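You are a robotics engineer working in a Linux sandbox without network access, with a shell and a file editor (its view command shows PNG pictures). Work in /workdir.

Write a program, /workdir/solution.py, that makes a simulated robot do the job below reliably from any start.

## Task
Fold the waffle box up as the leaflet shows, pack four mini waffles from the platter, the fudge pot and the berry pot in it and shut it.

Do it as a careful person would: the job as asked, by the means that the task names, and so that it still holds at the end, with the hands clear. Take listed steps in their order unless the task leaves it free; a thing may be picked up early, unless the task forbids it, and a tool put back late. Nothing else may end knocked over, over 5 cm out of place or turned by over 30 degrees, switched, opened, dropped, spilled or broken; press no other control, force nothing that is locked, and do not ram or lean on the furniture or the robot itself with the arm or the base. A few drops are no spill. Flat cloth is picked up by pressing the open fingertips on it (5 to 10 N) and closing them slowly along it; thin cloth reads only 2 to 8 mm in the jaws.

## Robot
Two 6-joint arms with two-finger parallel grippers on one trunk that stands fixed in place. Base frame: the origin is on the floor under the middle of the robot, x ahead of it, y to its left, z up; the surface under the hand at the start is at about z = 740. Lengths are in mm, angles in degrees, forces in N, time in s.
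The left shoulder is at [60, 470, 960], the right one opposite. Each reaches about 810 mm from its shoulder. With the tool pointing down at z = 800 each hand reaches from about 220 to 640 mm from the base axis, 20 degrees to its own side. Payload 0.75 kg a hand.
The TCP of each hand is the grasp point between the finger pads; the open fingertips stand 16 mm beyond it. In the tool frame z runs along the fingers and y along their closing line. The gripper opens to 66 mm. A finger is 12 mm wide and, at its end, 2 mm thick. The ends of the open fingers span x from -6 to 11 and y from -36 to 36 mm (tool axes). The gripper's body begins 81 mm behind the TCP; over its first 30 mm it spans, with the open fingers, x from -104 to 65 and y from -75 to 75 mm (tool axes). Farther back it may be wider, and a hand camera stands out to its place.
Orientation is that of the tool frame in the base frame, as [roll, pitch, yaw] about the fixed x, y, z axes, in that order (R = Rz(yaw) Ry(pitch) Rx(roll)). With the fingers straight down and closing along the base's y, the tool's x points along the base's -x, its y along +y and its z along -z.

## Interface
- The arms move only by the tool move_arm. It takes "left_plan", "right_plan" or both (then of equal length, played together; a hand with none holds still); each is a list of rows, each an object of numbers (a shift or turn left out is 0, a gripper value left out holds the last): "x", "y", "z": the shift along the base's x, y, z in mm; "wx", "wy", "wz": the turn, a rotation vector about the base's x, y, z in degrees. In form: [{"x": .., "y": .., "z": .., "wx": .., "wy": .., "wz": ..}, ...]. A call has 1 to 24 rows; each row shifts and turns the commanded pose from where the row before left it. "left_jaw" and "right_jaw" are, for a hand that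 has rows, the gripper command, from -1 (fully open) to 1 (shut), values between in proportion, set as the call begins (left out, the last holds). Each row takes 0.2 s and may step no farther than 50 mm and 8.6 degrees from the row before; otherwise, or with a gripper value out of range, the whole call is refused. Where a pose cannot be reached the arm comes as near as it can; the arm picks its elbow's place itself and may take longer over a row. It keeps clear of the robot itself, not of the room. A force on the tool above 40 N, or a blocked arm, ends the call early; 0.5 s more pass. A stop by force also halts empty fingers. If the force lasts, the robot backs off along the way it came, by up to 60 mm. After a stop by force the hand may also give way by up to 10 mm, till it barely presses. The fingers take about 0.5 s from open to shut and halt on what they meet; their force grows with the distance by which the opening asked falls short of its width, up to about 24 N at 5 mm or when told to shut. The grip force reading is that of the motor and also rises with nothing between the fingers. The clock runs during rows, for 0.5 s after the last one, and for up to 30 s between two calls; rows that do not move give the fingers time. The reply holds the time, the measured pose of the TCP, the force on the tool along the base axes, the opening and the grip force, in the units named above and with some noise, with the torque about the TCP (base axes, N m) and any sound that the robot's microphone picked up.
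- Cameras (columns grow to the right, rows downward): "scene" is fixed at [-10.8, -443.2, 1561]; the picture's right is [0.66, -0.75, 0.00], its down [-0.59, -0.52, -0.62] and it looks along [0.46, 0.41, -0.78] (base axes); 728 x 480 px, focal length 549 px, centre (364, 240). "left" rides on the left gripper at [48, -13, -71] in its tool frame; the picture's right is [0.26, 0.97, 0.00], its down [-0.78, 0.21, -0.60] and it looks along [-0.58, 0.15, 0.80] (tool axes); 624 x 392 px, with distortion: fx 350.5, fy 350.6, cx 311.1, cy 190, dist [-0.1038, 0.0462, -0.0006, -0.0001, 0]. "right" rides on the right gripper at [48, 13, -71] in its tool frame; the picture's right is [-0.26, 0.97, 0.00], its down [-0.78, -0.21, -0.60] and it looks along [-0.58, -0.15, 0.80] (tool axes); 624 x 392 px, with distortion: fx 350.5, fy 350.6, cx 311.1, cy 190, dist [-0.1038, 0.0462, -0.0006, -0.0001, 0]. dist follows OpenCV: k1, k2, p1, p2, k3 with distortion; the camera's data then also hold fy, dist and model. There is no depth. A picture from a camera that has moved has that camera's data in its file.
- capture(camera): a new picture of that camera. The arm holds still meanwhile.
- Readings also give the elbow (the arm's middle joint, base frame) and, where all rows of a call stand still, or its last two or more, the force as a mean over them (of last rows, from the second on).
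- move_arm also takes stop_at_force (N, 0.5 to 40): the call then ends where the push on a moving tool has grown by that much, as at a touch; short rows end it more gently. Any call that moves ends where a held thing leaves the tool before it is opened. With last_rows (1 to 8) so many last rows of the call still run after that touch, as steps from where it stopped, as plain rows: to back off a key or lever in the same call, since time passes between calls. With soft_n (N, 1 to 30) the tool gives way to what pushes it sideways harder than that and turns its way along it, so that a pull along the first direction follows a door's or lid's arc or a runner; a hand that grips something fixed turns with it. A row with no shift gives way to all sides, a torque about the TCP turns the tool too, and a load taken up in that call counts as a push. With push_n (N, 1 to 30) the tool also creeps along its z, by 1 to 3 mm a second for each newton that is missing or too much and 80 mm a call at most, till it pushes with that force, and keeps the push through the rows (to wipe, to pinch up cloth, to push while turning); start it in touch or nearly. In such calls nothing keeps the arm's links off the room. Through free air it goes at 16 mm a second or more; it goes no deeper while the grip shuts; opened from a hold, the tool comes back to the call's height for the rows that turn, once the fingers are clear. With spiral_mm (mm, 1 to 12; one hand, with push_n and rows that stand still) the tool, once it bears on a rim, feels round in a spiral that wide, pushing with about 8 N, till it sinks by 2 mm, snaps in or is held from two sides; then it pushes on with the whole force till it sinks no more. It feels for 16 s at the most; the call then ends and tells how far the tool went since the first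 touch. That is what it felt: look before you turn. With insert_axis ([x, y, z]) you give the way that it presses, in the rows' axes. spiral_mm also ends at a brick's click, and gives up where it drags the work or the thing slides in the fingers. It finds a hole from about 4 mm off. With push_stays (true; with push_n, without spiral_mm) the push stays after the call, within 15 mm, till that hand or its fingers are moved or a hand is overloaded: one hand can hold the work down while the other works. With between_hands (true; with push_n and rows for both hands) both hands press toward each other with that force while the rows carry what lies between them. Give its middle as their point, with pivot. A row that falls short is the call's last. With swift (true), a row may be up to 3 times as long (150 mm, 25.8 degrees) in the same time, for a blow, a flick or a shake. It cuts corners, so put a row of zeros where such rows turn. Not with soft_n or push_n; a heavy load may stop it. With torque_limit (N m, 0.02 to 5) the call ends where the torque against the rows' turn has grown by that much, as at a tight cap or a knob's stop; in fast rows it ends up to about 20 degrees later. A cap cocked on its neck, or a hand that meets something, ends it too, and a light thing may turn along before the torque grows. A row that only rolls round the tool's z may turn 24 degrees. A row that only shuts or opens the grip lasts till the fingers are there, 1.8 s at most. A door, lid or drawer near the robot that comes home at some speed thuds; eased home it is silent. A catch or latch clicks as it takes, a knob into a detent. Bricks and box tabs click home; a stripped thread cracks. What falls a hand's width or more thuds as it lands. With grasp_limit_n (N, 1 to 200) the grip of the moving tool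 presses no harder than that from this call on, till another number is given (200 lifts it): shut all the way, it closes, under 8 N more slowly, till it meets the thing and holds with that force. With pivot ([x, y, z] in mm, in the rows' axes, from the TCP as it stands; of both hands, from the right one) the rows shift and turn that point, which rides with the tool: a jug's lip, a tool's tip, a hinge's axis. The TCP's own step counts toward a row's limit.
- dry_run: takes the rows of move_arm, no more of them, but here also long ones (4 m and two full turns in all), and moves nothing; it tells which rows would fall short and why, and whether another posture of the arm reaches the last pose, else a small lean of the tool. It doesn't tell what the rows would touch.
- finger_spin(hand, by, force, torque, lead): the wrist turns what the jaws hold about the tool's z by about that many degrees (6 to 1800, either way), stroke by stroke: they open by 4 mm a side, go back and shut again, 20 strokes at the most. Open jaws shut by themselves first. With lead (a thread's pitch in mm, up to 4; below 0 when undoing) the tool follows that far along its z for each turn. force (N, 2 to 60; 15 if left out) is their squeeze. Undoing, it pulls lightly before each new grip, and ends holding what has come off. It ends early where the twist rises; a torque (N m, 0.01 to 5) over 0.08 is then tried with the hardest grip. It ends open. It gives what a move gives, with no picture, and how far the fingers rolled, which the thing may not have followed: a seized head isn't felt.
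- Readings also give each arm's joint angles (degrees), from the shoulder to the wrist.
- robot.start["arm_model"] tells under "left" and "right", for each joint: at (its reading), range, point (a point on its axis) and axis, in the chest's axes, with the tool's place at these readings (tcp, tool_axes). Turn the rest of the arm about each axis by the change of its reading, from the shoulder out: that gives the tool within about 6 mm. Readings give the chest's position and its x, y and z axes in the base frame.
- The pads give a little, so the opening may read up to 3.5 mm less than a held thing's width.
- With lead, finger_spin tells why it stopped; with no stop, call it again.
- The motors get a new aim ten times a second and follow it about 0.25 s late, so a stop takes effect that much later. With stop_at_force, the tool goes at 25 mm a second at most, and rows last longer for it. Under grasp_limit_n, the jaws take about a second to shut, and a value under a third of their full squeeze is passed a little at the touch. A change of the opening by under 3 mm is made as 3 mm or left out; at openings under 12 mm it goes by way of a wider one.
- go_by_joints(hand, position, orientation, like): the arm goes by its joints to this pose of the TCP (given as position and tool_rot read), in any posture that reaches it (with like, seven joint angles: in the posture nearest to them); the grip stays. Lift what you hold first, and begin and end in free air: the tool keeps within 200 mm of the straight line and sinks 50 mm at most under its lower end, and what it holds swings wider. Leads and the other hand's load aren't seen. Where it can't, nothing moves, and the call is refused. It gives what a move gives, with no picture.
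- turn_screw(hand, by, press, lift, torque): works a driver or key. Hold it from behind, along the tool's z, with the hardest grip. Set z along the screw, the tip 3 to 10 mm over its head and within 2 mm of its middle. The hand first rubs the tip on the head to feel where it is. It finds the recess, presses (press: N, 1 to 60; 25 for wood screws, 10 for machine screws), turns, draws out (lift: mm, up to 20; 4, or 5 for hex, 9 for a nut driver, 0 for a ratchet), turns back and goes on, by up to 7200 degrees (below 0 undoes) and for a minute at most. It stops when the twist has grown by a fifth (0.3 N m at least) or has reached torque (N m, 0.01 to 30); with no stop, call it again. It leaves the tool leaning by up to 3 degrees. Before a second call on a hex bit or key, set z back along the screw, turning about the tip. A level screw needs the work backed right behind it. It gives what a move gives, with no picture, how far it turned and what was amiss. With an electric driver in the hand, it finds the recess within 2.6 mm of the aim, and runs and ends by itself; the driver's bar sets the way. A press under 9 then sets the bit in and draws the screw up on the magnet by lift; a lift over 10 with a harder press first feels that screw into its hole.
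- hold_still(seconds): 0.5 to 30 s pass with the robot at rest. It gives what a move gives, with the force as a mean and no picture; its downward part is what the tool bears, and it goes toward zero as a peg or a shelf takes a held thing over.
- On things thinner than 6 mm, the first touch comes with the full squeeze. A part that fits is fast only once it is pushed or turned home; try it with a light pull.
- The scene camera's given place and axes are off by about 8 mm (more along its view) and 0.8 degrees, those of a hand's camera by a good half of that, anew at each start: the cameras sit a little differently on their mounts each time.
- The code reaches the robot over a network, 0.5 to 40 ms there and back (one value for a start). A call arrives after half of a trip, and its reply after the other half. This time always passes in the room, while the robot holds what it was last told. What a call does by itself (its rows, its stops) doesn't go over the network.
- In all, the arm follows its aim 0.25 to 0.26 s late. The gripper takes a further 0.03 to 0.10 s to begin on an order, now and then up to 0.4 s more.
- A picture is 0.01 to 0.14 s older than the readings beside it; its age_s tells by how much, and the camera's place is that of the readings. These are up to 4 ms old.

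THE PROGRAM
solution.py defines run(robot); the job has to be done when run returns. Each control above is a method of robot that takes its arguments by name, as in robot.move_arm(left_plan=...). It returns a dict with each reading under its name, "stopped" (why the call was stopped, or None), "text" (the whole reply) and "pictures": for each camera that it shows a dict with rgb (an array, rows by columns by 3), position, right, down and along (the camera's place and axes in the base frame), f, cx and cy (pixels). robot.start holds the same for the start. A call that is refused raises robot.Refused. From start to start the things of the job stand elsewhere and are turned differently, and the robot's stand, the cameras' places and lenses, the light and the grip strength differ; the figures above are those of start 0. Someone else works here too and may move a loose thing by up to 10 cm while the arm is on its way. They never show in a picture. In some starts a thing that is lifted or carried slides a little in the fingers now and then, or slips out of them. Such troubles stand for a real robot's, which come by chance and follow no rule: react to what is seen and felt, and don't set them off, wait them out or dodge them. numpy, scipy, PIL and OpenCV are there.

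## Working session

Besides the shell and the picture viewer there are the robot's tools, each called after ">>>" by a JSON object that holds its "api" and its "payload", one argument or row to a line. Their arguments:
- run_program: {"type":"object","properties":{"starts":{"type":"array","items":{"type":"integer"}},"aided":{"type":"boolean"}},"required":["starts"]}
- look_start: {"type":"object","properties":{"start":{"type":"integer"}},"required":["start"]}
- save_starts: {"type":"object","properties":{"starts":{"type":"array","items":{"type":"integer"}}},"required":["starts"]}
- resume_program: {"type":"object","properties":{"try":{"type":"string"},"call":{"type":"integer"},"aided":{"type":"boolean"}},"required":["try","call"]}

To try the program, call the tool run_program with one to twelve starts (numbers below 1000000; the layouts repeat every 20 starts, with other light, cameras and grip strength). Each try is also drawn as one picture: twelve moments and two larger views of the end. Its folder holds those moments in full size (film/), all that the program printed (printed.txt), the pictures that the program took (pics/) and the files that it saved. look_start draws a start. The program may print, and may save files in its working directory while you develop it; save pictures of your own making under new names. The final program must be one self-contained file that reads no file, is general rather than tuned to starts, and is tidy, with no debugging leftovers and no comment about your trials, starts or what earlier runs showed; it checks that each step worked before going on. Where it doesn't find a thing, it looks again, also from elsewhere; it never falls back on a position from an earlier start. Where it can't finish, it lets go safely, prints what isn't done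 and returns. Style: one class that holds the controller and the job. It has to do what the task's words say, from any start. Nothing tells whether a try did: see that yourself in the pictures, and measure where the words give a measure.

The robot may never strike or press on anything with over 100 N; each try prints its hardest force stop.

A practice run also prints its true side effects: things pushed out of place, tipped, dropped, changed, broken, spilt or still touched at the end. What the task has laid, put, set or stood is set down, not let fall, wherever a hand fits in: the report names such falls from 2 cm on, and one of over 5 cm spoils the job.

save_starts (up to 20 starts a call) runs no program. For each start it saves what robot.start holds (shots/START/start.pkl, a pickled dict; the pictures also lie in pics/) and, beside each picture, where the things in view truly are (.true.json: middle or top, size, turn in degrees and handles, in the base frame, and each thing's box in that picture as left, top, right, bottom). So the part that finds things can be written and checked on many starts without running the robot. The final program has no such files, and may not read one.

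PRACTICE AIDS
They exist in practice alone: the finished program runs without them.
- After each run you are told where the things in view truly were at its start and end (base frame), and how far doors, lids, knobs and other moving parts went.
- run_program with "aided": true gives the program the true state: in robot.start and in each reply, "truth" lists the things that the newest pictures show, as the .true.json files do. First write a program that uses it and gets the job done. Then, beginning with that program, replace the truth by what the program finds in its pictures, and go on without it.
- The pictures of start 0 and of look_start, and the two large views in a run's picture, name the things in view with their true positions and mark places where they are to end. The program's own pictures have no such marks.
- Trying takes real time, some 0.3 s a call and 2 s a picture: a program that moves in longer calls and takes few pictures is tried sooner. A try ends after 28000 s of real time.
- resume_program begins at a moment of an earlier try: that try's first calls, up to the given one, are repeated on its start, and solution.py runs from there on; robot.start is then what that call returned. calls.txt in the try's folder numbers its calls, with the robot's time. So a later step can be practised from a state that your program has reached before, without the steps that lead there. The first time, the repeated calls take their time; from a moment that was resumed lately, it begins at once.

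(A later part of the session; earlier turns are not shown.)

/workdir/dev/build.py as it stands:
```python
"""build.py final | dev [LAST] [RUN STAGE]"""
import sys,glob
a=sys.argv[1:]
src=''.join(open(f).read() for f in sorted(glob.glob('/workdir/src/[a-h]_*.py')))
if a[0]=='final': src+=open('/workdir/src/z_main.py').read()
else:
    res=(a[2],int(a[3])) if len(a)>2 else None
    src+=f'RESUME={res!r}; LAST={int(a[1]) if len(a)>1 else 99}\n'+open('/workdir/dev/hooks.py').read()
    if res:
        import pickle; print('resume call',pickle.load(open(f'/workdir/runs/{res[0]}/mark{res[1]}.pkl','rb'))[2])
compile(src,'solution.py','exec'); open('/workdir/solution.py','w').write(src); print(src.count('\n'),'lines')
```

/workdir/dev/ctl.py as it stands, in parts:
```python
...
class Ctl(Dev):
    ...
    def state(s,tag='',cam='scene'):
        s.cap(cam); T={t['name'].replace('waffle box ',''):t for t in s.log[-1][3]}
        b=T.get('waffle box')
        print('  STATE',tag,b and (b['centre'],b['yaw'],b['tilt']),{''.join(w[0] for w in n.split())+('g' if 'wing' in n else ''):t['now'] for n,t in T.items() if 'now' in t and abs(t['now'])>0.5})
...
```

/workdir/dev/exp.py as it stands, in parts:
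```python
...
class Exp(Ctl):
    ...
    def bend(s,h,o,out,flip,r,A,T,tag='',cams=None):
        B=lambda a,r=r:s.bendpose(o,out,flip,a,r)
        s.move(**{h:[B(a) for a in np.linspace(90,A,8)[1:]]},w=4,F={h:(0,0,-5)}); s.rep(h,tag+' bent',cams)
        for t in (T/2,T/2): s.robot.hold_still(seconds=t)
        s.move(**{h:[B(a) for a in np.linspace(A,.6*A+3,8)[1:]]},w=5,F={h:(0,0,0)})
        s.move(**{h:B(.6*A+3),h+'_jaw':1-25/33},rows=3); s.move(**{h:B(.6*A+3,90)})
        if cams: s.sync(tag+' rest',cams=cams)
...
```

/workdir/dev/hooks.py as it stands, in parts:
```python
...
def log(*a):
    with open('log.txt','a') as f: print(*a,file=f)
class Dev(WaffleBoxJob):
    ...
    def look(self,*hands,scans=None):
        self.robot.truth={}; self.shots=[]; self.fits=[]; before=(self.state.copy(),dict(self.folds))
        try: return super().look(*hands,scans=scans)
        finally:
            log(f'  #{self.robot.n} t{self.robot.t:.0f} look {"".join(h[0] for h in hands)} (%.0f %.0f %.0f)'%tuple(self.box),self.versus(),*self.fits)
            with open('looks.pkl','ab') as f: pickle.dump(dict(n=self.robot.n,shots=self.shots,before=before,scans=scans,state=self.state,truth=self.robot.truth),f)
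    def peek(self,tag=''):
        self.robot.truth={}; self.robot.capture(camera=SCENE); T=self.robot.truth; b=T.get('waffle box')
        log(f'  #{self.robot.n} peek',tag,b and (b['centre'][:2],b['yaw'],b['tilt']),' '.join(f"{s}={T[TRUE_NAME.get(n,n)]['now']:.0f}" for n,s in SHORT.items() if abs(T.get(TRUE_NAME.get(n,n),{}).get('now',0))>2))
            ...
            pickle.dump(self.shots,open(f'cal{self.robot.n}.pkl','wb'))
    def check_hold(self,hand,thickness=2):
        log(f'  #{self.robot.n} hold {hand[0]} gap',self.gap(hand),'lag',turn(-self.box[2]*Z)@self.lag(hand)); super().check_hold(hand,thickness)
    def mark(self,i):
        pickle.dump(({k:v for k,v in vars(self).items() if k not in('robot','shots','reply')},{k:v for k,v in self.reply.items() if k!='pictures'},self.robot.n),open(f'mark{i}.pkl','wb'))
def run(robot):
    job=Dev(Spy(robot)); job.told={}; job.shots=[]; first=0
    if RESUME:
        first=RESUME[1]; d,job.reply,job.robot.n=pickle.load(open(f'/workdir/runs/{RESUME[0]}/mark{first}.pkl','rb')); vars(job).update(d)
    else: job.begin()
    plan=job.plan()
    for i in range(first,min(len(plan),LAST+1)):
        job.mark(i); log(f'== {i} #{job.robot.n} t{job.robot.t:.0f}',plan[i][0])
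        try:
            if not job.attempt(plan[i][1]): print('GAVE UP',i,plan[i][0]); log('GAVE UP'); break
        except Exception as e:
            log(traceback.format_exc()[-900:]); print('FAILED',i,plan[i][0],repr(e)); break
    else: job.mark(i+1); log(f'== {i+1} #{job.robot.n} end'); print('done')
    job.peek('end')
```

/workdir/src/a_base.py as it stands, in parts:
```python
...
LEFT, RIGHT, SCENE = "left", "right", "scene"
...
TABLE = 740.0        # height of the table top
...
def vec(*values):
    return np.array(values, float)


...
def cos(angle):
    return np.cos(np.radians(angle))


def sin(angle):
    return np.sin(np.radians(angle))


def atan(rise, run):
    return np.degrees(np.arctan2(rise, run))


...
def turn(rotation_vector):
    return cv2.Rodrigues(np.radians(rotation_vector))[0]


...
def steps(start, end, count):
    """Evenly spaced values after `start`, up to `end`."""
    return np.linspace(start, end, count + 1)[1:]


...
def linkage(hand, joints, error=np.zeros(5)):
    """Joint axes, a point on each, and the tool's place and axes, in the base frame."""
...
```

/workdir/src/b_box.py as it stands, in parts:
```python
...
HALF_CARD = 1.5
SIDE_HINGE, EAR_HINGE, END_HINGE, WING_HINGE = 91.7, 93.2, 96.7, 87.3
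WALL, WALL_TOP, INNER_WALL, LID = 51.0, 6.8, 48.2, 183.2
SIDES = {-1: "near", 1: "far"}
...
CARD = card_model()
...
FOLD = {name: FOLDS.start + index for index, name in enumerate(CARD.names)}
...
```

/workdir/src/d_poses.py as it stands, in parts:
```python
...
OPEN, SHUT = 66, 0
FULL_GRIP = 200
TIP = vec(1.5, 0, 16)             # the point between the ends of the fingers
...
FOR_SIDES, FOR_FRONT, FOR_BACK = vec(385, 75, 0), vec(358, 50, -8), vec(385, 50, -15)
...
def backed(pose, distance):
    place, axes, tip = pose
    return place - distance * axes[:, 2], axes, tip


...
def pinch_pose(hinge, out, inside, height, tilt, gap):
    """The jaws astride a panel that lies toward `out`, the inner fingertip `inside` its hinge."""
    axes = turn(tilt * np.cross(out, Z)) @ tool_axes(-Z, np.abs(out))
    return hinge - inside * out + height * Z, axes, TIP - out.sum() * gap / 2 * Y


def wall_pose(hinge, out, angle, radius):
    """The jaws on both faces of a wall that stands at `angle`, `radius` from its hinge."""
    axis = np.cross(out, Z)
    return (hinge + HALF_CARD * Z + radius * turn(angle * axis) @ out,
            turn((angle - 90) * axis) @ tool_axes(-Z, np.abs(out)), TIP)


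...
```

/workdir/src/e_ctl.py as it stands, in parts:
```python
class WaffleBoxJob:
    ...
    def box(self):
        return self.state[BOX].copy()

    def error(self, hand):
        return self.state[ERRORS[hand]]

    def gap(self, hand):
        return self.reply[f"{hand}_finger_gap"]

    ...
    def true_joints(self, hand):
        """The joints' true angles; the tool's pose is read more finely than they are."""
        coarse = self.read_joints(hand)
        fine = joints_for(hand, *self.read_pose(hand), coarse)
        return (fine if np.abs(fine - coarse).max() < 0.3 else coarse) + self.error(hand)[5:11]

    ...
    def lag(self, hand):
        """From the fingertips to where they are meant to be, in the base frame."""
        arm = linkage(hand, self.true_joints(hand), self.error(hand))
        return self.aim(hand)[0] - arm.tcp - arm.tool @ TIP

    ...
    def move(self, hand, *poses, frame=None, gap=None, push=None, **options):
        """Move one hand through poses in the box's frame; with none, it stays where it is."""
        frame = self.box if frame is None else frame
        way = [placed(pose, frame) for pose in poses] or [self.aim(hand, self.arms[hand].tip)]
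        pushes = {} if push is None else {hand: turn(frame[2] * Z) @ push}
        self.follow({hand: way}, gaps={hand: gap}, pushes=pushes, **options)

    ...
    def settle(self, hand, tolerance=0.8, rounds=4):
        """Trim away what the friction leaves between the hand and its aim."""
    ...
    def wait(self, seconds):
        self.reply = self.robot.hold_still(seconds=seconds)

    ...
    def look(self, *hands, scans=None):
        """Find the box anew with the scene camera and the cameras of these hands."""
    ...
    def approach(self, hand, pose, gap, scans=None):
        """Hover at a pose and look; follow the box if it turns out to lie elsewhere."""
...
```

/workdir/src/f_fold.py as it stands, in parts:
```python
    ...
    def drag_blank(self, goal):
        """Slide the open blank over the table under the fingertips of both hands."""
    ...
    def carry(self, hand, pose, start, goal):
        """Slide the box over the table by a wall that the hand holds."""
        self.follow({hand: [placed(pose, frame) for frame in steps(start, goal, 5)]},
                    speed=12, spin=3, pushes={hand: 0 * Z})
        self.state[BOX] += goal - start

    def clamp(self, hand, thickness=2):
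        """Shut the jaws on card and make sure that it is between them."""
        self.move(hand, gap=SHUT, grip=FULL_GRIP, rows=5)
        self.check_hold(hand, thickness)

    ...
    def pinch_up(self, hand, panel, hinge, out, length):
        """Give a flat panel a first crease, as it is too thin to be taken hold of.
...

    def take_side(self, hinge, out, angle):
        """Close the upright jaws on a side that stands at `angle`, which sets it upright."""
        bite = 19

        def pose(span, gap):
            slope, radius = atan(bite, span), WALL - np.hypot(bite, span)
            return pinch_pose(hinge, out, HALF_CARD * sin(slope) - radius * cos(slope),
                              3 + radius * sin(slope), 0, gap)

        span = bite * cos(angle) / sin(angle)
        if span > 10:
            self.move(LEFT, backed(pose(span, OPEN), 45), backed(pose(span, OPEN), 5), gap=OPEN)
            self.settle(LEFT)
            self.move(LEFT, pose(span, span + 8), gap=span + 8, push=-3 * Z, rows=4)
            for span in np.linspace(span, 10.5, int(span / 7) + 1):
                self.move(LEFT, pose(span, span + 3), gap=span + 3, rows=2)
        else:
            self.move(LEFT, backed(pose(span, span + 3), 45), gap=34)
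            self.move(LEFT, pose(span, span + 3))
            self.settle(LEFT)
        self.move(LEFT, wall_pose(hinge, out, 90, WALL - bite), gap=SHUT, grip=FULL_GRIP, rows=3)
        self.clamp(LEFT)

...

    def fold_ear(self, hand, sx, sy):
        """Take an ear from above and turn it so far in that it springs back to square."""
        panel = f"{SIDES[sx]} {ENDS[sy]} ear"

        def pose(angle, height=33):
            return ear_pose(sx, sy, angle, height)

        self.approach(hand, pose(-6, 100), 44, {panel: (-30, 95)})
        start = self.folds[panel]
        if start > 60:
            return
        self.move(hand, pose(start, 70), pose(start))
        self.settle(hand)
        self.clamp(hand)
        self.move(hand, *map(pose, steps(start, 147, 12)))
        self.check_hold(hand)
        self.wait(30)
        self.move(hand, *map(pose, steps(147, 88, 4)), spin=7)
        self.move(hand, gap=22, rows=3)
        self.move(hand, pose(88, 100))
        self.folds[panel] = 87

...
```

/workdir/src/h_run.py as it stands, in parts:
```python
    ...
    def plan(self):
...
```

View /tmp/m.png

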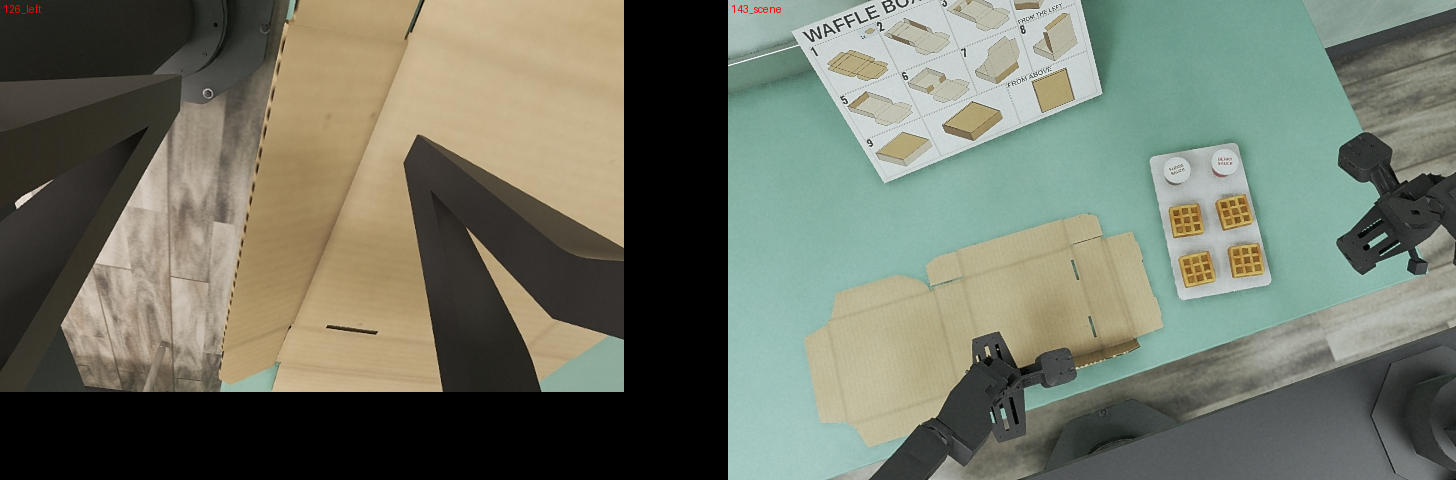

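```bash
cd /workdir; python3 - <<'E'
s=open('dev/hooks.py').read()
s=s.replace("""            with open('looks.pkl','ab')""","""            self.mark(f'n{self.robot.n}')
            with open('looks.pkl','ab')""")
s=s.replace("""    def check_hold(self""","""    def rep(self,hand,tag='',truth=True):
        a=linkage(hand,self.true_joints(hand),self.error(hand)); B=turn(-self.box[2]*Z); g=self.gap(hand)
        tips=[B@(a.tcp+a.tool@(TIP+k*g/2*Y)-vec(*self.box[:2],TABLE)) for k in (1,-1)]
        log(f'  #{self.robot.n} rep',tag,hand[0],*tips[:1+(g>5)],'g',g,self.reply[hand+'_finger_force'],'F',B@self.reply[hand+'_contact_force'],'lag',B@self.lag(hand))
        if truth: self.peek(cam=SCENE if truth is True else truth)
    def play(self,paths,*a,**k):
        try: return super().play(paths,*a,**k)
        finally:
            if getattr(self,'trace',None) is not None:
                for h in paths: self.rep(h,truth=self.trace)
    def check_hold(self""")
s=s.replace("def peek(self,tag=''):\n        self.robot.truth={}; self.robot.capture(camera=SCENE)","def peek(self,tag='',cam=SCENE):\n        self.robot.truth={}; self.robot.capture(camera=cam)")
s=s.replace("""    plan=job.plan()
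""","""    plan=job.plan(); job.trace=None
    if isinstance(first,str):
        job.folds.update({n:job.state[FOLD[n]] for n in CARD.names})
        try: first=trial(job)
        except Exception as e: log(traceback.format_exc()[-700:]); print('FAILED',repr(e)); first=None
        if first is None: job.mark(f'n{job.robot.n}'); job.peek('end'); return
""")
s=s.replace("log(traceback.format_exc()[-900:]);","log(*[f'{f.name}:{f.lineno}' for f in traceback.extract_tb(e.__traceback__)],repr(e));").replace("log(traceback.format_exc()[-700:]);","log(*[f'{f.name}:{f.lineno}' for f in traceback.extract_tb(e.__traceback__)],repr(e));")
open('dev/hooks.py','w').write(s)
s=open('dev/build.py').read()
s=s.replace("res=(a[2],int(a[3])) if len(a)>2 else None","res=(a[2],int(a[3]) if a[3].isdigit() else a[3]) if len(a)>2 else None")
s=s.replace("    if res:\n","    if res and isinstance(res[1],str): src+=open('/workdir/dev/trial.py').read()\n    if res:\n")
open('dev/build.py','w').write(s)
E
cat > dev/trial.py <<'E'
def trial(job):
    hinge,out=vec(-SIDE_HINGE,70,0),-X
    job.drag_blank(FOR_SIDES)
    panel='near side'
    job.approach(LEFT, pinch_pose(hinge, out, 6, 75, 0, OPEN), OPEN, {panel: (0, 95)})
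    while job.folds[panel]<29: job.pinch_up(LEFT, panel, hinge, out, WALL)
    job.trace=True
    job.take_side(hinge,out,job.folds[panel])
E
cp runs/084_start3/mark1.pkl runs/084_start3/markn35.pkl; python3 dev/build.py dev 8 084_start3 n35
```

```text
resume call 35
1295 lines
```

>>> {"api": "resume_program", "payload": {
  "try": "084_start3",
  "call": 35,
  "aided": true
}}

```text
start 3: the program ran to its end; ended at 186 s after 97 calls; force stops 0; side effects: wx box left side is still touched; picture: runs/085_start3/film.png
truly, at the start (base frame, mm): waffle box middle [473.0, 55.0, 741.0], turned -14.0 degrees; mini waffle middle [399.0, -221.0, 758.0], turned -96.0 degrees; waffle box inside top [473.0, 56.0, 743.0], turned -14.0 degrees; mini waffle middle [387.0, -305.0, 758.0], turned -101.0 degrees; mini waffle middle [472.0, -317.0, 758.0], turned -95.0 degrees; mini waffle middle [484.0, -234.0, 758.0], turned -100.0 degrees; fudge pot middle [569.0, -246.0, 764.0], turned -89.0 degrees; berry pot middle [557.0, -329.0, 764.0], turned -109.0 degrees; waffle box left side middle [359.0, 84.0, 741.0], turned to 0.0 degrees (shut 90.0, open 0.0); waffle box left front ear middle [329.0, -35.0, 741.0], turned to -0.0 degrees (shut 90.0, open 0.0); platter middle [477.0, -275.0, 744.0], turned -98.0 degrees; waffle box front wall middle [442.0, -64.0, 741.0], turned to -0.0 degrees (shut 90.0, open 0.0); waffle box wall top middle [435.0, -92.0, 741.0], turned to -0.0 degrees (shut 90.0, open 0.0); waffle box inner wall middle [428.0, -119.0, 741.0], turned to 0.0 degrees (shut 90.0, open 0.0); waffle box left back ear middle [389.0, 202.0, 741.0], turned to 0.0 degrees (shut 90.0, open 0.0); waffle box back wall middle [503.0,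 173.0, 741.0], turned to -0.0 degrees (shut 90.0, open 0.0)
truly, at the end (base frame, mm): waffle box middle [410.0, 65.0, 741.0], turned -3.0 degrees; mini waffle middle [399.0, -221.0, 758.0], turned -96.0 degrees; waffle box inside top [410.0, 67.0, 743.0], turned -3.0 degrees; mini waffle middle [387.0, -305.0, 758.0], turned -101.0 degrees; mini waffle middle [472.0, -317.0, 758.0], turned -95.0 degrees; mini waffle middle [484.0, -234.0, 758.0], turned -100.0 degrees; fudge pot middle [569.0, -246.0, 764.0], turned -89.0 degrees; berry pot middle [557.0, -329.0, 764.0], turned -109.0 degrees; waffle box left back ear middle [312.0, 191.0, 764.0], turned to 0.1 degrees (shut 90.0, open 0.0); waffle box left side middle [307.0, 70.0, 764.0], turned to 62.6 degrees (shut 90.0, open 0.0); waffle box back wall middle [416.0, 187.0, 741.0], turned to 0.0 degrees (shut 90.0, open 0.0); waffle box left lid wing middle [314.0, 312.0, 742.0], turned to 0.2 degrees (shut 90.0, open 0.0); waffle box left front ear middle [302.0, -53.0, 764.0], turned to 0.0 degrees (shut 90.0, open 0.0); waffle box lid middle [421.0, 304.0, 742.0], turned to -0.0 degrees (shut 90.0, open 0.0); waffle box front wall middle [405.0, -57.0, 742.0], turned to 0.2 degrees (shut 90.0, open 0.0); waffle box right back ear middle [532.0, 182.0, 742.0], turned to 0.1 degrees (shut 90.0, open 0.0)
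truly, parts that move: waffle box left side turns from 90 (shut) to 0 (open) degrees: 0 at the start, 0 to 62.6 on the way, 62.6 at the end; waffle box left front ear turns from 90 (shut) to 0 (open) degrees: -0 at the start, -0 to -0 on the way, 0 at the end; waffle box front wall turns from 90 (shut) to 0 (open) degrees: -0 at the start, -0 to 0.5 on the way, 0.2 at the end; waffle box wall top turns from 90 (shut) to 0 (open) degrees: -0 at the start, -0 to 0.2 on the way, 0.1 at the end; waffle box inner wall turns from 90 (shut) to 0 (open) degrees: 0 at the start, 0 to 0.1 on the way, 0.1 at the end; waffle box left back ear turns from 90 (shut) to 0 (open) degrees: 0 at the start, 0 to 0.1 on the way, 0.1 at the end; waffle box back wall turns from 90 (shut) to 0 (open) degrees: -0 at the start, -0.1 to 0.5 on the way, 0 at the end; waffle box left lid wing turns from 90 (shut) to 0 (open) degrees: 0 at the start, 0 to 0.2 on the way, 0.2 at the end
FAILED RuntimeError('the left hand does not hold the card')
```

```bash
cd /workdir; cat runs/085_start3/log.txt | cut -c1-170
```

```text
  #38 t71 look  (473 56 -14) d(-0.4 0.6 -0.1|0) 238:3
  #48 t85 look l (391 72 -4) d(0.3 1.0 0.0|0) 287:8
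  #51 t90 look  (391 72 -4) d(0.2 0.9 0.0|0) 180:5
  #61 t102 look l (385 75 -2) d(-0.2 1.0 0.3|0) 247:4
  #64 t104 look l (385 75 -2) d(-0.2 1.0 0.2|0) 236:5
  #77 t120 look l (384 75 -2) d(-0.3 0.3 0.1|0) N=10/9 210:6
  #91 t146 look l (391 73 -2) d(-0.2 0.6 0.3|0) N=24/25 216:6
  #105 t172 look l (396 70 -2) d(-0.2 0.5 0.3|0) N=29/29 225:5
  #106 rep  l [-102.7   68.8   14.8] [-168.2   69.    14.7] g 65.5 0.1 F [ 0.7 -0.7  1.7] lag [ 1.   1.1 -0.9]
  #107 peek  ([396.0, 70.0], -2.0, 0) N=29
  #108 rep  l [-102.    70.1   12.3] [-167.5   70.2   12.3] g 65.5 0.0 F [-1.4  2.6  1.2] lag [ 0.3 -0.2  1.6]
  #109 peek  ([396.0, 70.0], -2.0, 0) N=29
  #110 rep  l [-102.4   70.2   13.2] [-167.9   70.4   13.6] g 65.5 0.1 F [ 0.4 -1.1 -2.9] lag [ 0.7 -0.3  0.5]
  #111 peek  ([396.0, 70.0], -2.0, 0) N=29
  #112 rep  l [-101.1   68.6   14.2] [-166.6   68.9   13.9] g 65.5 0.0 F [ 3.1 -2.9 -2.6] lag [-0.6  1.3 -0.2]
  #113 peek  ([396.0, 70.0], -2.0, 0) N=29
  #114 rep  l [-100.7   69.5   14.1] [-166.2   70.    14. ] g 65.5 0.0 F [ 1.9 -3.2 -2.6] lag [-1.1  0.2 -0.2]
  #115 peek  ([396.0, 70.0], -2.0, 0) N=29
  #116 rep  l [-104.7   70.8    7.9] [-146.2   71.     8. ] g 41.5 0.0 F [-2.6  2.   3.5] lag [ 2.9 -0.9  0.9]
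  #117 peek  ([396.0, 70.0], -2.0, 0) N=21
  #118 rep  l [-103.2   70.8    7.1] [-140.6   71.1    7.2] g 37.4 0.0 F [-1.5  2.3  1. ] lag [ 1.9 -1.   1.7]
  #119 peek  ([395.0, 71.0], -2.0, 0) N=21
  #120 rep  l [-106.6   72.1    9.6] [-138.2   72.     9.7] g 31.6 0.0 F [ 3.1 -4.1 -1.6] lag [ 1.9 -2.1  2.9]
  #121 peek  ([395.0, 70.0], -2.0, 0) N=25
  #122 rep  l [-108.6   71.9   13.5] [-134.4   71.9   13.7] g 25.8 0.9 F [-0.2 -0.3 -3.1] lag [ 1.6 -1.9  3.5]
  #123 peek  ([397.0, 70.0], -2.0, 0) N=29
  #124 rep  l [-109.1   71.2   19.6] [-129.4   71.2   19.6] g 20.3 1.6 F [ 1.1 -0.2 -3.2] lag [ 2.1 -1.2  3. ]
  #125 peek  ([400.0, 69.0], -2.0, 1) N=33
  #126 rep  l [-104.9   71.8   27.4] [-118.8   71.9   27.4] g 13.9 9.9 F [ 1.9 -1.7 -2.6] lag [ 0.6 -1.9  1.3]
  #127 peek  ([403.0, 69.0], -2.0, 0) N=47
  #128 rep  l [-92.4  68.5  34.2] [-99.6  68.6  34.2] g 7.2 23.0 F [-3.5  3.5  7.1] lag [ 4.3  1.4 -0.7]
  #129 peek  ([410.0, 65.0], -3.0, 0) N=62
  #130 rep  l [-92.2  68.5  34.2] [-99.4  68.6  34.2] g 7.2 23.5 F [-4.2  2.4  6.9] lag [ 4.1  1.4 -0.7]
  #131 peek  ([410.0, 65.0], -3.0, 0) N=63
  #131 hold l gap 7.2 lag [ 4.1  1.4 -0.7]
run:1277 trial:1295 take_side:970 clamp:870 check_hold:1266 check_hold:874 RuntimeError('the left hand does not hold the card')
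  #132 peek end ([410.0, 65.0], -3.0, 0) N=63
```

```bash
cd /workdir; python3 - <<'E'
s=open('src/f_fold.py').read()
a=s.index("    def take_side("); b=s.index("    def fold_ear(")
s=s[:a]+'''    def take_side(self, hinge, out, angle, bite):
        """Close the upright jaws on the last `bite` mm of a leaning side, which sets it upright."""
        def pose(span, gap):
            slope, radius = atan(bite, span), WALL - np.hypot(bite, span)
            return pinch_pose(hinge, out, (HALF_CARD + 1) * sin(slope) - radius * cos(slope),
                              3 + radius * sin(slope), 0, gap)

        span = bite * cos(angle) / sin(angle)
        if span > 10:
            self.move(LEFT, backed(pose(span, OPEN), 45), backed(pose(span, OPEN), 5), gap=OPEN)
            self.settle(LEFT)
            self.move(LEFT, pose(span, OPEN), speed=3)
            self.move(LEFT, pose(span, span + 4), gap=span + 4, push=-3 * Z, rows=3)
            for span in np.linspace(span, 10.5, int(span / 7) + 1)[1:]:
                self.move(LEFT, pose(span, span + 3), gap=span + 3, rows=2)
        else:
            self.move(LEFT, backed(pose(span, span + 3), 45), gap=34)
            self.move(LEFT, pose(span, span + 3))
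            self.settle(LEFT)
        self.move(LEFT, wall_pose(hinge, out, 90, WALL - bite), gap=SHUT, grip=FULL_GRIP, rows=3)
        self.clamp(LEFT)

    def bend_side(self, sx, hinge):
        """Bend a side so far in that it springs back to upright.

        A low side needs a deep bite, and then the gripper's body limits the bend."""
        panel, out = f"{SIDES[sx]} side", sx * X
        angle = self.folds[panel]
        bite, limit = (min(WALL * sin(angle), 27), 135) if angle < 65 else (18, 145)

        def pose(fold, radius=WALL - bite):
            return wall_pose(hinge, out, fold, radius)

        self.take_side(hinge, out, angle, bite)
        self.carry(LEFT, pose(90), self.box, FOR_FRONT if sx > 0 else FOR_SIDES)
        self.move(LEFT, *map(pose, steps(90, limit, 7)), push=-5 * Z, spin=4)
        self.check_hold(LEFT)
        self.wait(30 if limit > 140 else 12)
        self.move(LEFT, *map(pose, steps(limit, 88, 7)), push=0 * Z, spin=5)
        self.move(LEFT, gap=30, rows=3)
        self.move(LEFT, pose(88, 95), gap=44)
        self.folds[panel] = 0.58 * limit
        self.look(LEFT, scans={panel: (20, 100)})

    def fold_side(self, sx):
        panel, hinge = f"{SIDES[sx]} side", vec(sx * SIDE_HINGE, 70, 0)
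        self.approach(LEFT, pinch_pose(hinge, sx * X, 6, 75, 0, OPEN), OPEN, {panel: (0, 95)})
        for _ in range(6):
            if self.folds[panel] < 27:
                self.pinch_up(LEFT, panel, hinge, sx * X, WALL)
        for _ in range(3):
            if 25 <= self.folds[panel] < 84:
                self.bend_side(sx, hinge)
        if self.folds[panel] < 80:
            raise RuntimeError(f"the {panel} does not stand")

'''+s[b:]
open('src/f_fold.py','w').write(s)
E
cat > dev/trial.py <<'E'
def trial(job):
    hinge=vec(-SIDE_HINGE,70,0)
    job.trace=False
    job.bend_side(-1,hinge)
    job.trace=None
    job.bend_side(-1,hinge)
    job.fold_side(1)
    return 2
E
python3 dev/build.py dev 4 085_start3 n105
```

```text
resume call 105
1302 lines
```

>>> {"api": "resume_program", "payload": {
  "try": "085_start3",
  "call": 105,
  "aided": true
}}

```text
start 3: the program ran to its end; ended at 188 s after 16 calls; force stops 0; side effects: none; picture: runs/086_start3/film.png
truly, at the start (base frame, mm): waffle box middle [473.0, 55.0, 741.0], turned -14.0 degrees; mini waffle middle [399.0, -221.0, 758.0], turned -96.0 degrees; waffle box inside top [473.0, 56.0, 743.0], turned -14.0 degrees; mini waffle middle [387.0, -305.0, 758.0], turned -101.0 degrees; mini waffle middle [472.0, -317.0, 758.0], turned -95.0 degrees; mini waffle middle [484.0, -234.0, 758.0], turned -100.0 degrees; fudge pot middle [569.0, -246.0, 764.0], turned -89.0 degrees; berry pot middle [557.0, -329.0, 764.0], turned -109.0 degrees; waffle box left side middle [359.0, 84.0, 741.0], turned to 0.0 degrees (shut 90.0, open 0.0); waffle box left front ear middle [329.0, -35.0, 741.0], turned to -0.0 degrees (shut 90.0, open 0.0); platter middle [477.0, -275.0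, 744.0], turned -98.0 degrees; waffle box front wall middle [442.0, -64.0, 741.0], turned to -0.0 degrees (shut 90.0, open 0.0); waffle box wall top middle [435.0, -92.0, 741.0], turned to -0.0 degrees (shut 90.0, open 0.0); waffle box inner wall middle [428.0, -119.0, 741.0], turned to 0.0 degrees (shut 90.0, open 0.0); waffle box left back ear middle [389.0, 202.0, 741.0], turned to 0.0 degrees (shut 90.0, open 0.0); waffle box back wall middle [503.0, 173.0, 741.0], turned to -0.0 degrees (shut 90.0, open 0.0)
truly, at the end (base frame, mm): waffle box middle [424.0, 68.0, 741.0], turned -3.0 degrees; mini waffle middle [399.0, -221.0, 758.0], turned -96.0 degrees; waffle box inside top [424.0, 69.0, 743.0], turned -3.0 degrees; mini waffle middle [387.0, -305.0, 758.0], turned -101.0 degrees; mini waffle middle [472.0, -317.0, 758.0], turned -95.0 degrees; mini waffle middle [484.0, -234.0, 758.0], turned -100.0 degrees; fudge pot middle [569.0, -246.0, 764.0], turned -89.0 degrees; berry pot middle [557.0, -329.0, 764.0], turned -109.0 degrees; waffle box left back ear middle [316.0, 195.0, 752.0], turned to 0.1 degrees (shut 90.0, open 0.0); waffle box left side middle [309.0, 74.0, 752.0], turned to 24.7 degrees (shut 90.0, open 0.0); waffle box back wall middle [431.0, 190.0, 742.0], turned to 0.0 degrees (shut 90.0, open 0.0); waffle box left lid wing middle [330.0, 316.0, 742.0], turned to 0.2 degrees (shut 90.0, open 0.0); waffle box left front ear middle [303.0, -49.0, 752.0], turned to 0.0 degrees (shut 90.0, open 0.0); waffle box lid middle [437.0, 307.0, 742.0], turned to -0.1 degrees (shut 90.0, open 0.0); waffle box front wall middle [418.0, -55.0, 742.0], turned to 0.0 degrees (shut 90.0, open 0.0); waffle box right back ear middle [547.0, 183.0, 742.0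], turned to 0.1 degrees (shut 90.0, open 0.0)
truly, parts that move: waffle box left side turns from 90 (shut) to 0 (open) degrees: 0 at the start, 0 to 52.2 on the way, 24.7 at the end; waffle box left front ear turns from 90 (shut) to 0 (open) degrees: -0 at the start, -0 to -0 on the way, 0 at the end; waffle box front wall turns from 90 (shut) to 0 (open) degrees: -0 at the start, -0 to 0.5 on the way, 0 at the end; waffle box wall top turns from 90 (shut) to 0 (open) degrees: -0 at the start, -0 to 0.2 on the way, 0.1 at the end; waffle box inner wall turns from 90 (shut) to 0 (open) degrees: 0 at the start, 0 to 0.1 on the way, 0.1 at the end; waffle box left back ear turns from 90 (shut) to 0 (open) degrees: 0 at the start, 0 to 0.1 on the way, 0.1 at the end; waffle box back wall turns from 90 (shut) to 0 (open) degrees: -0 at the start, -0.1 to 0.5 on the way, 0 at the end; waffle box left lid wing turns from 90 (shut) to 0 (open) degrees: 0 at the start, 0 to 0.2 on the way, 0.2 at the end
FAILED RuntimeError('the left hand does not hold the card')
```

```bash
cd /workdir; cat runs/086_start3/log.txt | cut -c1-170; grep -l "rise(" runs/0*/solution.py | head; cat runs/036_start3/solution.py runs/037_start3/solution.py; grep -h rise runs/03[5-7]*/printed.txt | cut -c1-150 | head -50
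```

```text
  #106 rep  l [-90.9  69.5   8.5] [-156.4   69.5    8.1] g 65.5 0.1 F [0.1 0.2 1.4] lag [ 0.1  0.5 -0.3]
  #107 rep  l [-91.5  69.3   2.4] [-157.    69.3    2.2] g 65.5 0.1 F [0.2 2.  4.9] lag [0.7 0.7 0.7]
  #108 rep  l [-94.   67.4   2.3] [-142.1   67.5    2.5] g 48.1 0.1 F [-3.7  2.8  7.7] lag [3.3 2.5 0.6]
  #109 rep  l [-96.8  68.1   3.8] [-137.7   68.2    3.9] g 40.9 3.3 F [ 0.9 -2.9 -0.6] lag [1.9 1.8 1.8]
  #110 rep  l [-99.9  68.9   5.7] [-136.4   69.     5.8] g 36.5 1.1 F [ 1.6 -2.6 -3. ] lag [2.2 1.1 3. ]
  #111 STOP stopped in row 2 (left hand): the held thing left the tool; the commanded pose is now the measu
  #113 rep  l [-100.6   69.5   11. ] [-132.1   69.5   11.2] g 31.6 0.3 F [ 0.8 -1.8 -2.9] lag [0.7 0.5 1.2]
  #114 rep  l [-103.    70.2   13.6] [-128.8   70.2   13.8] g 25.8 2.4 F [ 0.2  0.1 -3.1] lag [ 1.8 -0.2  2.7]
  #115 STOP stopped in row 2 (left hand): the held thing left the tool; the commanded pose is now the measu
  #116 STOP stopped (left hand): the held thing left the tool; the commanded pose is now the measured one
  #117 rep  l [-99.7  69.2  23.8] [-119.1   69.2   23.8] g 19.4 0.0 F [0.3 0.6 0.4] lag [-1.4  0.8 -2.9]
  #118 rep  l [-100.6   71.1   24.6] [-114.2   71.1   24.6] g 13.6 0.1 F [-0.6  1.5 -1. ] lag [ 1.9 -1.1  0.5]
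  #119 rep  l [-92.7  73.9  23.3] g 0.0 20.2 F [-3.   3.5  1.6] lag [ 1.  -3.9  4.4]
  #120 rep  l [-92.5  73.7  23.3] g 0.0 20.4 F [-2.1  1.7  1.4] lag [ 0.8 -3.7  4.4]
  #120 hold l gap 0.0 lag [ 0.8 -3.7  4.4]
run:1284 trial:1298 bend_side:982 take_side:969 clamp:870 check_hold:1273 check_hold:874 RuntimeError('the left hand does not hold the card')
  #121 peek end ([424.0, 68.0], -3.0, 0) N=25
runs/035_start3/solution.py
runs/036_start3/solution.py
runs/037_start3/solution.py
runs/040_start3/solution.py
runs/041_start3/solution.py
runs/042_start3/solution.py
runs/043_start3/solution.py
runs/048_start3/solution.py
runs/084_start3/solution.py
runs/085_start3/solution.py
import sys; sys.path.insert(0,'/workdir/dev')
from exp import *
def run(robot):
    d=Exp(robot); h='left'; cams=['left','scene']
    o,out,flip=(-91.7,70),180,True
    d.raise_panel(h,o,out,51,flip,'N',cams)
    r=d.rise(h,o,out,51,flip,24,'N',cams)
    d.mark('a')
    d.press(h,4)
    d.move(left=[d.bendpose(o,out,flip,a,r) for a in np.linspace(90,135,8)[1:]],w=4); d.rep(h,'bent',cams)
    d.save()
import sys; sys.path.insert(0,'/workdir/dev')
from exp import *
def run(robot):
    d=Exp(robot,'/workdir/marks/a036.pkl'); h='left'; cams=['left','scene']
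    o,out,flip=(-91.7,70),180,True; r=29
    d.carry(h,o,out,flip,r,(385,75,0)); d.rep(h,'carried',cams)
    d.bend(h,o,out,flip,r,135,40,'N',cams)
    o,out,flip=(91.7,70),0,False
    d.raise_panel(h,o,out,51,flip,'F',cams)
    r=d.rise(h,o,out,51,flip,26,'F'); d.look('',cams)
    d.bend(h,o,out,flip,r,135,40,'F',cams)
    d.mark('a')
    d.hold('left',0,45,d.pt(-90,35,0),20); cams=['right','scene']; d.sync(cams=cams)
    d.ear('right',1,-1,tag='Ffe',cams=cams)
    d.ear('right',-1,-1,tag='Nfe',cams=cams)
    d.mark('b')
    d.save()
N rise l t 41.5 [-95.9  70.1   3.5] [-139.7   70.1    3.5] F [ 5 -3  0] gap 43.8 1.4   (array([473.7,  53.9, -14.4]), 0) N=27
N rise l t 42.5 [-101.8   70.6    7.8] [-137.2   70.6    7.8] F [ 4 -2 -1] gap 35.4 4.4   (array([473.4,  54.3, -14.6]), 0) N=32
N rise l t 43.5 [-105.3   70.4   12.1] [-133.4   70.3   12.1] F [ 3 -1  0] gap 28.1 4.1   (array([474.1,  53.7, -14.7]), 0) N=39
N rise l t 44.5 [-107.1   71.3   19.8] [-127.7   71.4   19.9] F [-1  1 -3] gap 20.6 6.4   (array([474.4,  54.3, -14.6]), 1) N=47
N rise l t 45.4 [-102.    71.8   24.6] [-115.6   71.9   24.7] F [-4  3  1] gap 13.6 9.1   (array([478.9,  53.4, -15. ]), 0) N=58
N rise l t 46.9 [-90.9  69.8  30.2] [-93.5  69.8  30.2] F [-2  2  5] gap 2.6 25.9   (array([479.4,  52.3, -14.5]), 0) N=85
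F rise l t 133.8 [139.3  69.7   4.3] [95.5 69.2  4.3] F [-4  3  6] gap 43.8 3.4
F rise l t 134.9 [136.5  68.5   9. ] [101.4  68.4   9.2] F [ 6 -4 -2] gap 35.1 1.1
F rise l t 135.9 [131.1  70.1  11.7] [102.1  69.8  11.9] F [ 7 -4 -1] gap 29.0 4.9
F rise l t 136.8 [123.5  70.1  18.4] [102.9  69.9  18.6] F [ 7 -5 -1] gap 20.6 8.5
F rise l t 137.8 [110.5  70.3  25.6] [96.9 70.2 25.7] F [ 6 -4  1] gap 13.6 13.2
F rise l t 139.2 [96.3 69.1 33.7] [89.9 69.  33.7] F [ 7 -4  3] gap 6.4 16.0
```

```bash
cd /workdir; python3 - <<'E'
s=open('src/f_fold.py').read()
a=s.index("    def take_side("); b=s.index("    def bend_side(")
s=s[:a]+'''    def take_side(self, hinge, out, angle, bite):
        """Close the upright jaws on the last `bite` mm of a leaning side, which sets it upright.

        The edge sticks to the outer pad, so the hand has to rise with it. Returns how far
        from the hinge the fingertips end."""
        def pose(span, gap):
            slope, radius = atan(bite, span), WALL - np.hypot(bite, span)
            return pinch_pose(hinge, out, 2 * sin(slope) - radius * cos(slope),
                              3 + radius * sin(slope), 0, gap)

        span = bite * cos(angle) / sin(angle)
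        wide = min(OPEN, span + 30)
        astride = pose(span, wide if span > 20 else span + 3)
        self.move(LEFT, backed(astride, 45), gap=wide)
        self.move(LEFT, backed(astride, 5))
        self.settle(LEFT)
        self.move(LEFT, astride, speed=3)
        self.move(LEFT, pose(span, span + 3), gap=max(13, span + 5), rows=3)
        self.move(LEFT, gap=SHUT, grip=FULL_GRIP, rows=3)
        self.move(LEFT, *[pose(span, span + 3) for span in steps(span, 0, 6)])
        for radius in WALL - bite + vec(1, 4, 7):
            self.move(LEFT, wall_pose(hinge, out, 90, radius), rows=3)
            if self.gap(LEFT) < 3.5:
                break
        self.check_hold(LEFT)
        return radius

'''+s[b:]
s=s.replace('''        def pose(fold, radius=WALL - bite):
            return wall_pose(hinge, out, fold, radius)

        self.take_side(hinge, out, angle, bite)
''','''        radius = self.take_side(hinge, out, angle, bite)

        def pose(fold):
            return wall_pose(hinge, out, fold, radius)

''').replace("if angle < 65 else (18, 145)\n\n","if angle < 65 else (19, 145)\n").replace("self.move(LEFT, pose(88, 95), gap=44)","self.move(LEFT, backed(pose(88), 65), gap=44)")
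open('src/f_fold.py','w').write(s)
E
python3 dev/build.py dev 4 085_start3 n105
```

```text
resume call 105
1307 lines
```

>>> {"api": "resume_program", "payload": {
  "try": "085_start3",
  "call": 105,
  "aided": true
}}

```text
start 3: the program ran to its end; ended at 668 s after 237 calls; force stops 0; side effects: wx box is still touched; picture: runs/087_start3/film.png
truly, at the start (base frame, mm): waffle box middle [473.0, 55.0, 741.0], turned -14.0 degrees; mini waffle middle [399.0, -221.0, 758.0], turned -96.0 degrees; waffle box inside top [473.0, 56.0, 743.0], turned -14.0 degrees; mini waffle middle [387.0, -305.0, 758.0], turned -101.0 degrees; mini waffle middle [472.0, -317.0, 758.0], turned -95.0 degrees; mini waffle middle [484.0, -234.0, 758.0], turned -100.0 degrees; fudge pot middle [569.0, -246.0, 764.0], turned -89.0 degrees; berry pot middle [557.0, -329.0, 764.0], turned -109.0 degrees; waffle box left side middle [359.0, 84.0, 741.0], turned to 0.0 degrees (shut 90.0, open 0.0); waffle box left front ear middle [329.0, -35.0, 741.0], turned to -0.0 degrees (shut 90.0, open 0.0); platter middle [477.0, -275.0, 744.0], turned -98.0 degrees; waffle box front wall middle [442.0, -64.0, 741.0], turned to -0.0 degrees (shut 90.0, open 0.0); waffle box wall top middle [435.0, -92.0, 741.0], turned to -0.0 degrees (shut 90.0, open 0.0); waffle box inner wall middle [428.0, -119.0, 741.0], turned to 0.0 degrees (shut 90.0, open 0.0); waffle box left back ear middle [389.0, 202.0, 741.0], turned to 0.0 degrees (shut 90.0, open 0.0); waffle box back wall middle [503.0, 173.0, 741.0], turned to -0.0 degrees (shut 90.0, open 0.0)
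truly, at the end (base frame, mm): waffle box middle [358.0, 51.0, 741.0], turned -8.0 degrees; mini waffle middle [399.0, -221.0, 758.0], turned -96.0 degrees; waffle box inside top [358.0, 53.0, 743.0], turned -8.0 degrees; mini waffle middle [387.0, -305.0, 758.0], turned -101.0 degrees; mini waffle middle [472.0, -317.0, 758.0], turned -95.0 degrees; mini waffle middle [484.0, -234.0, 758.0], turned -100.0 degrees; fudge pot middle [569.0, -246.0, 764.0], turned -89.0 degrees; berry pot middle [557.0, -329.0, 764.0], turned -109.0 degrees; waffle box inner wall middle [332.0, -126.0, 743.0], turned to -1.3 degrees (shut 90.0, open 0.0); waffle box back wall middle [376.0, 172.0, 741.0], turned to 0.2 degrees (shut 90.0, open 0.0); waffle box wall top middle [336.0, -98.0, 742.0], turned to 3.5 degrees (shut 90.0, open 0.0); waffle box front wall middle [340.0, -70.0, 741.0], turned to -0.0 degrees (shut 90.0, open 0.0); waffle box right front ear middle [408.0, -51.0, 769.0], turned to 87.3 degrees (shut 90.0, open 0.0); waffle box left front ear middle [281.0, -33.0, 769.0], turned to 86.7 degrees (shut 90.0, open 0.0); waffle box left back ear middle [280.0, 185.0, 767.0], turned to -7.0 degrees (shut 90.0, open 0.0); waffle box left side middle [266.0, 65.0, 767.0], turned to 86.1 degrees (shut 90.0, open 0.0)
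truly, parts that move: waffle box left side turns from 90 (shut) to 0 (open) degrees: 0 at the start, 0 to 144 on the way, 86.1 at the end; waffle box left front ear turns from 90 (shut) to 0 (open) degrees: -0 at the start, -18 to 146.4 on the way, 86.7 at the end; waffle box front wall turns from 90 (shut) to 0 (open) degrees: -0 at the start, -0.2 to 0.5 on the way, -0 at the end; waffle box wall top turns from 90 (shut) to 0 (open) degrees: -0 at the start, -0 to 18.7 on the way, 3.5 at the end; waffle box inner wall turns from 90 (shut) to 0 (open) degrees: 0 at the start, -1.5 to 14.9 on the way, -1.3 at the end; waffle box left back ear turns from 90 (shut) to 0 (open) degrees: 0 at the start, -18.4 to 0.1 on the way, -7 at the end; waffle box back wall turns from 90 (shut) to 0 (open) degrees: -0 at the start, -0.7 to 0.6 on the way, 0.2 at the end; waffle box left lid wing turns from 90 (shut) to 0 (open) degrees: 0.2 at the start, 0.2 to 0.3 on the way, 0.3 at the end
FAILED 3 raising the front wall RuntimeError('the inner wall does not lift off the table')
```

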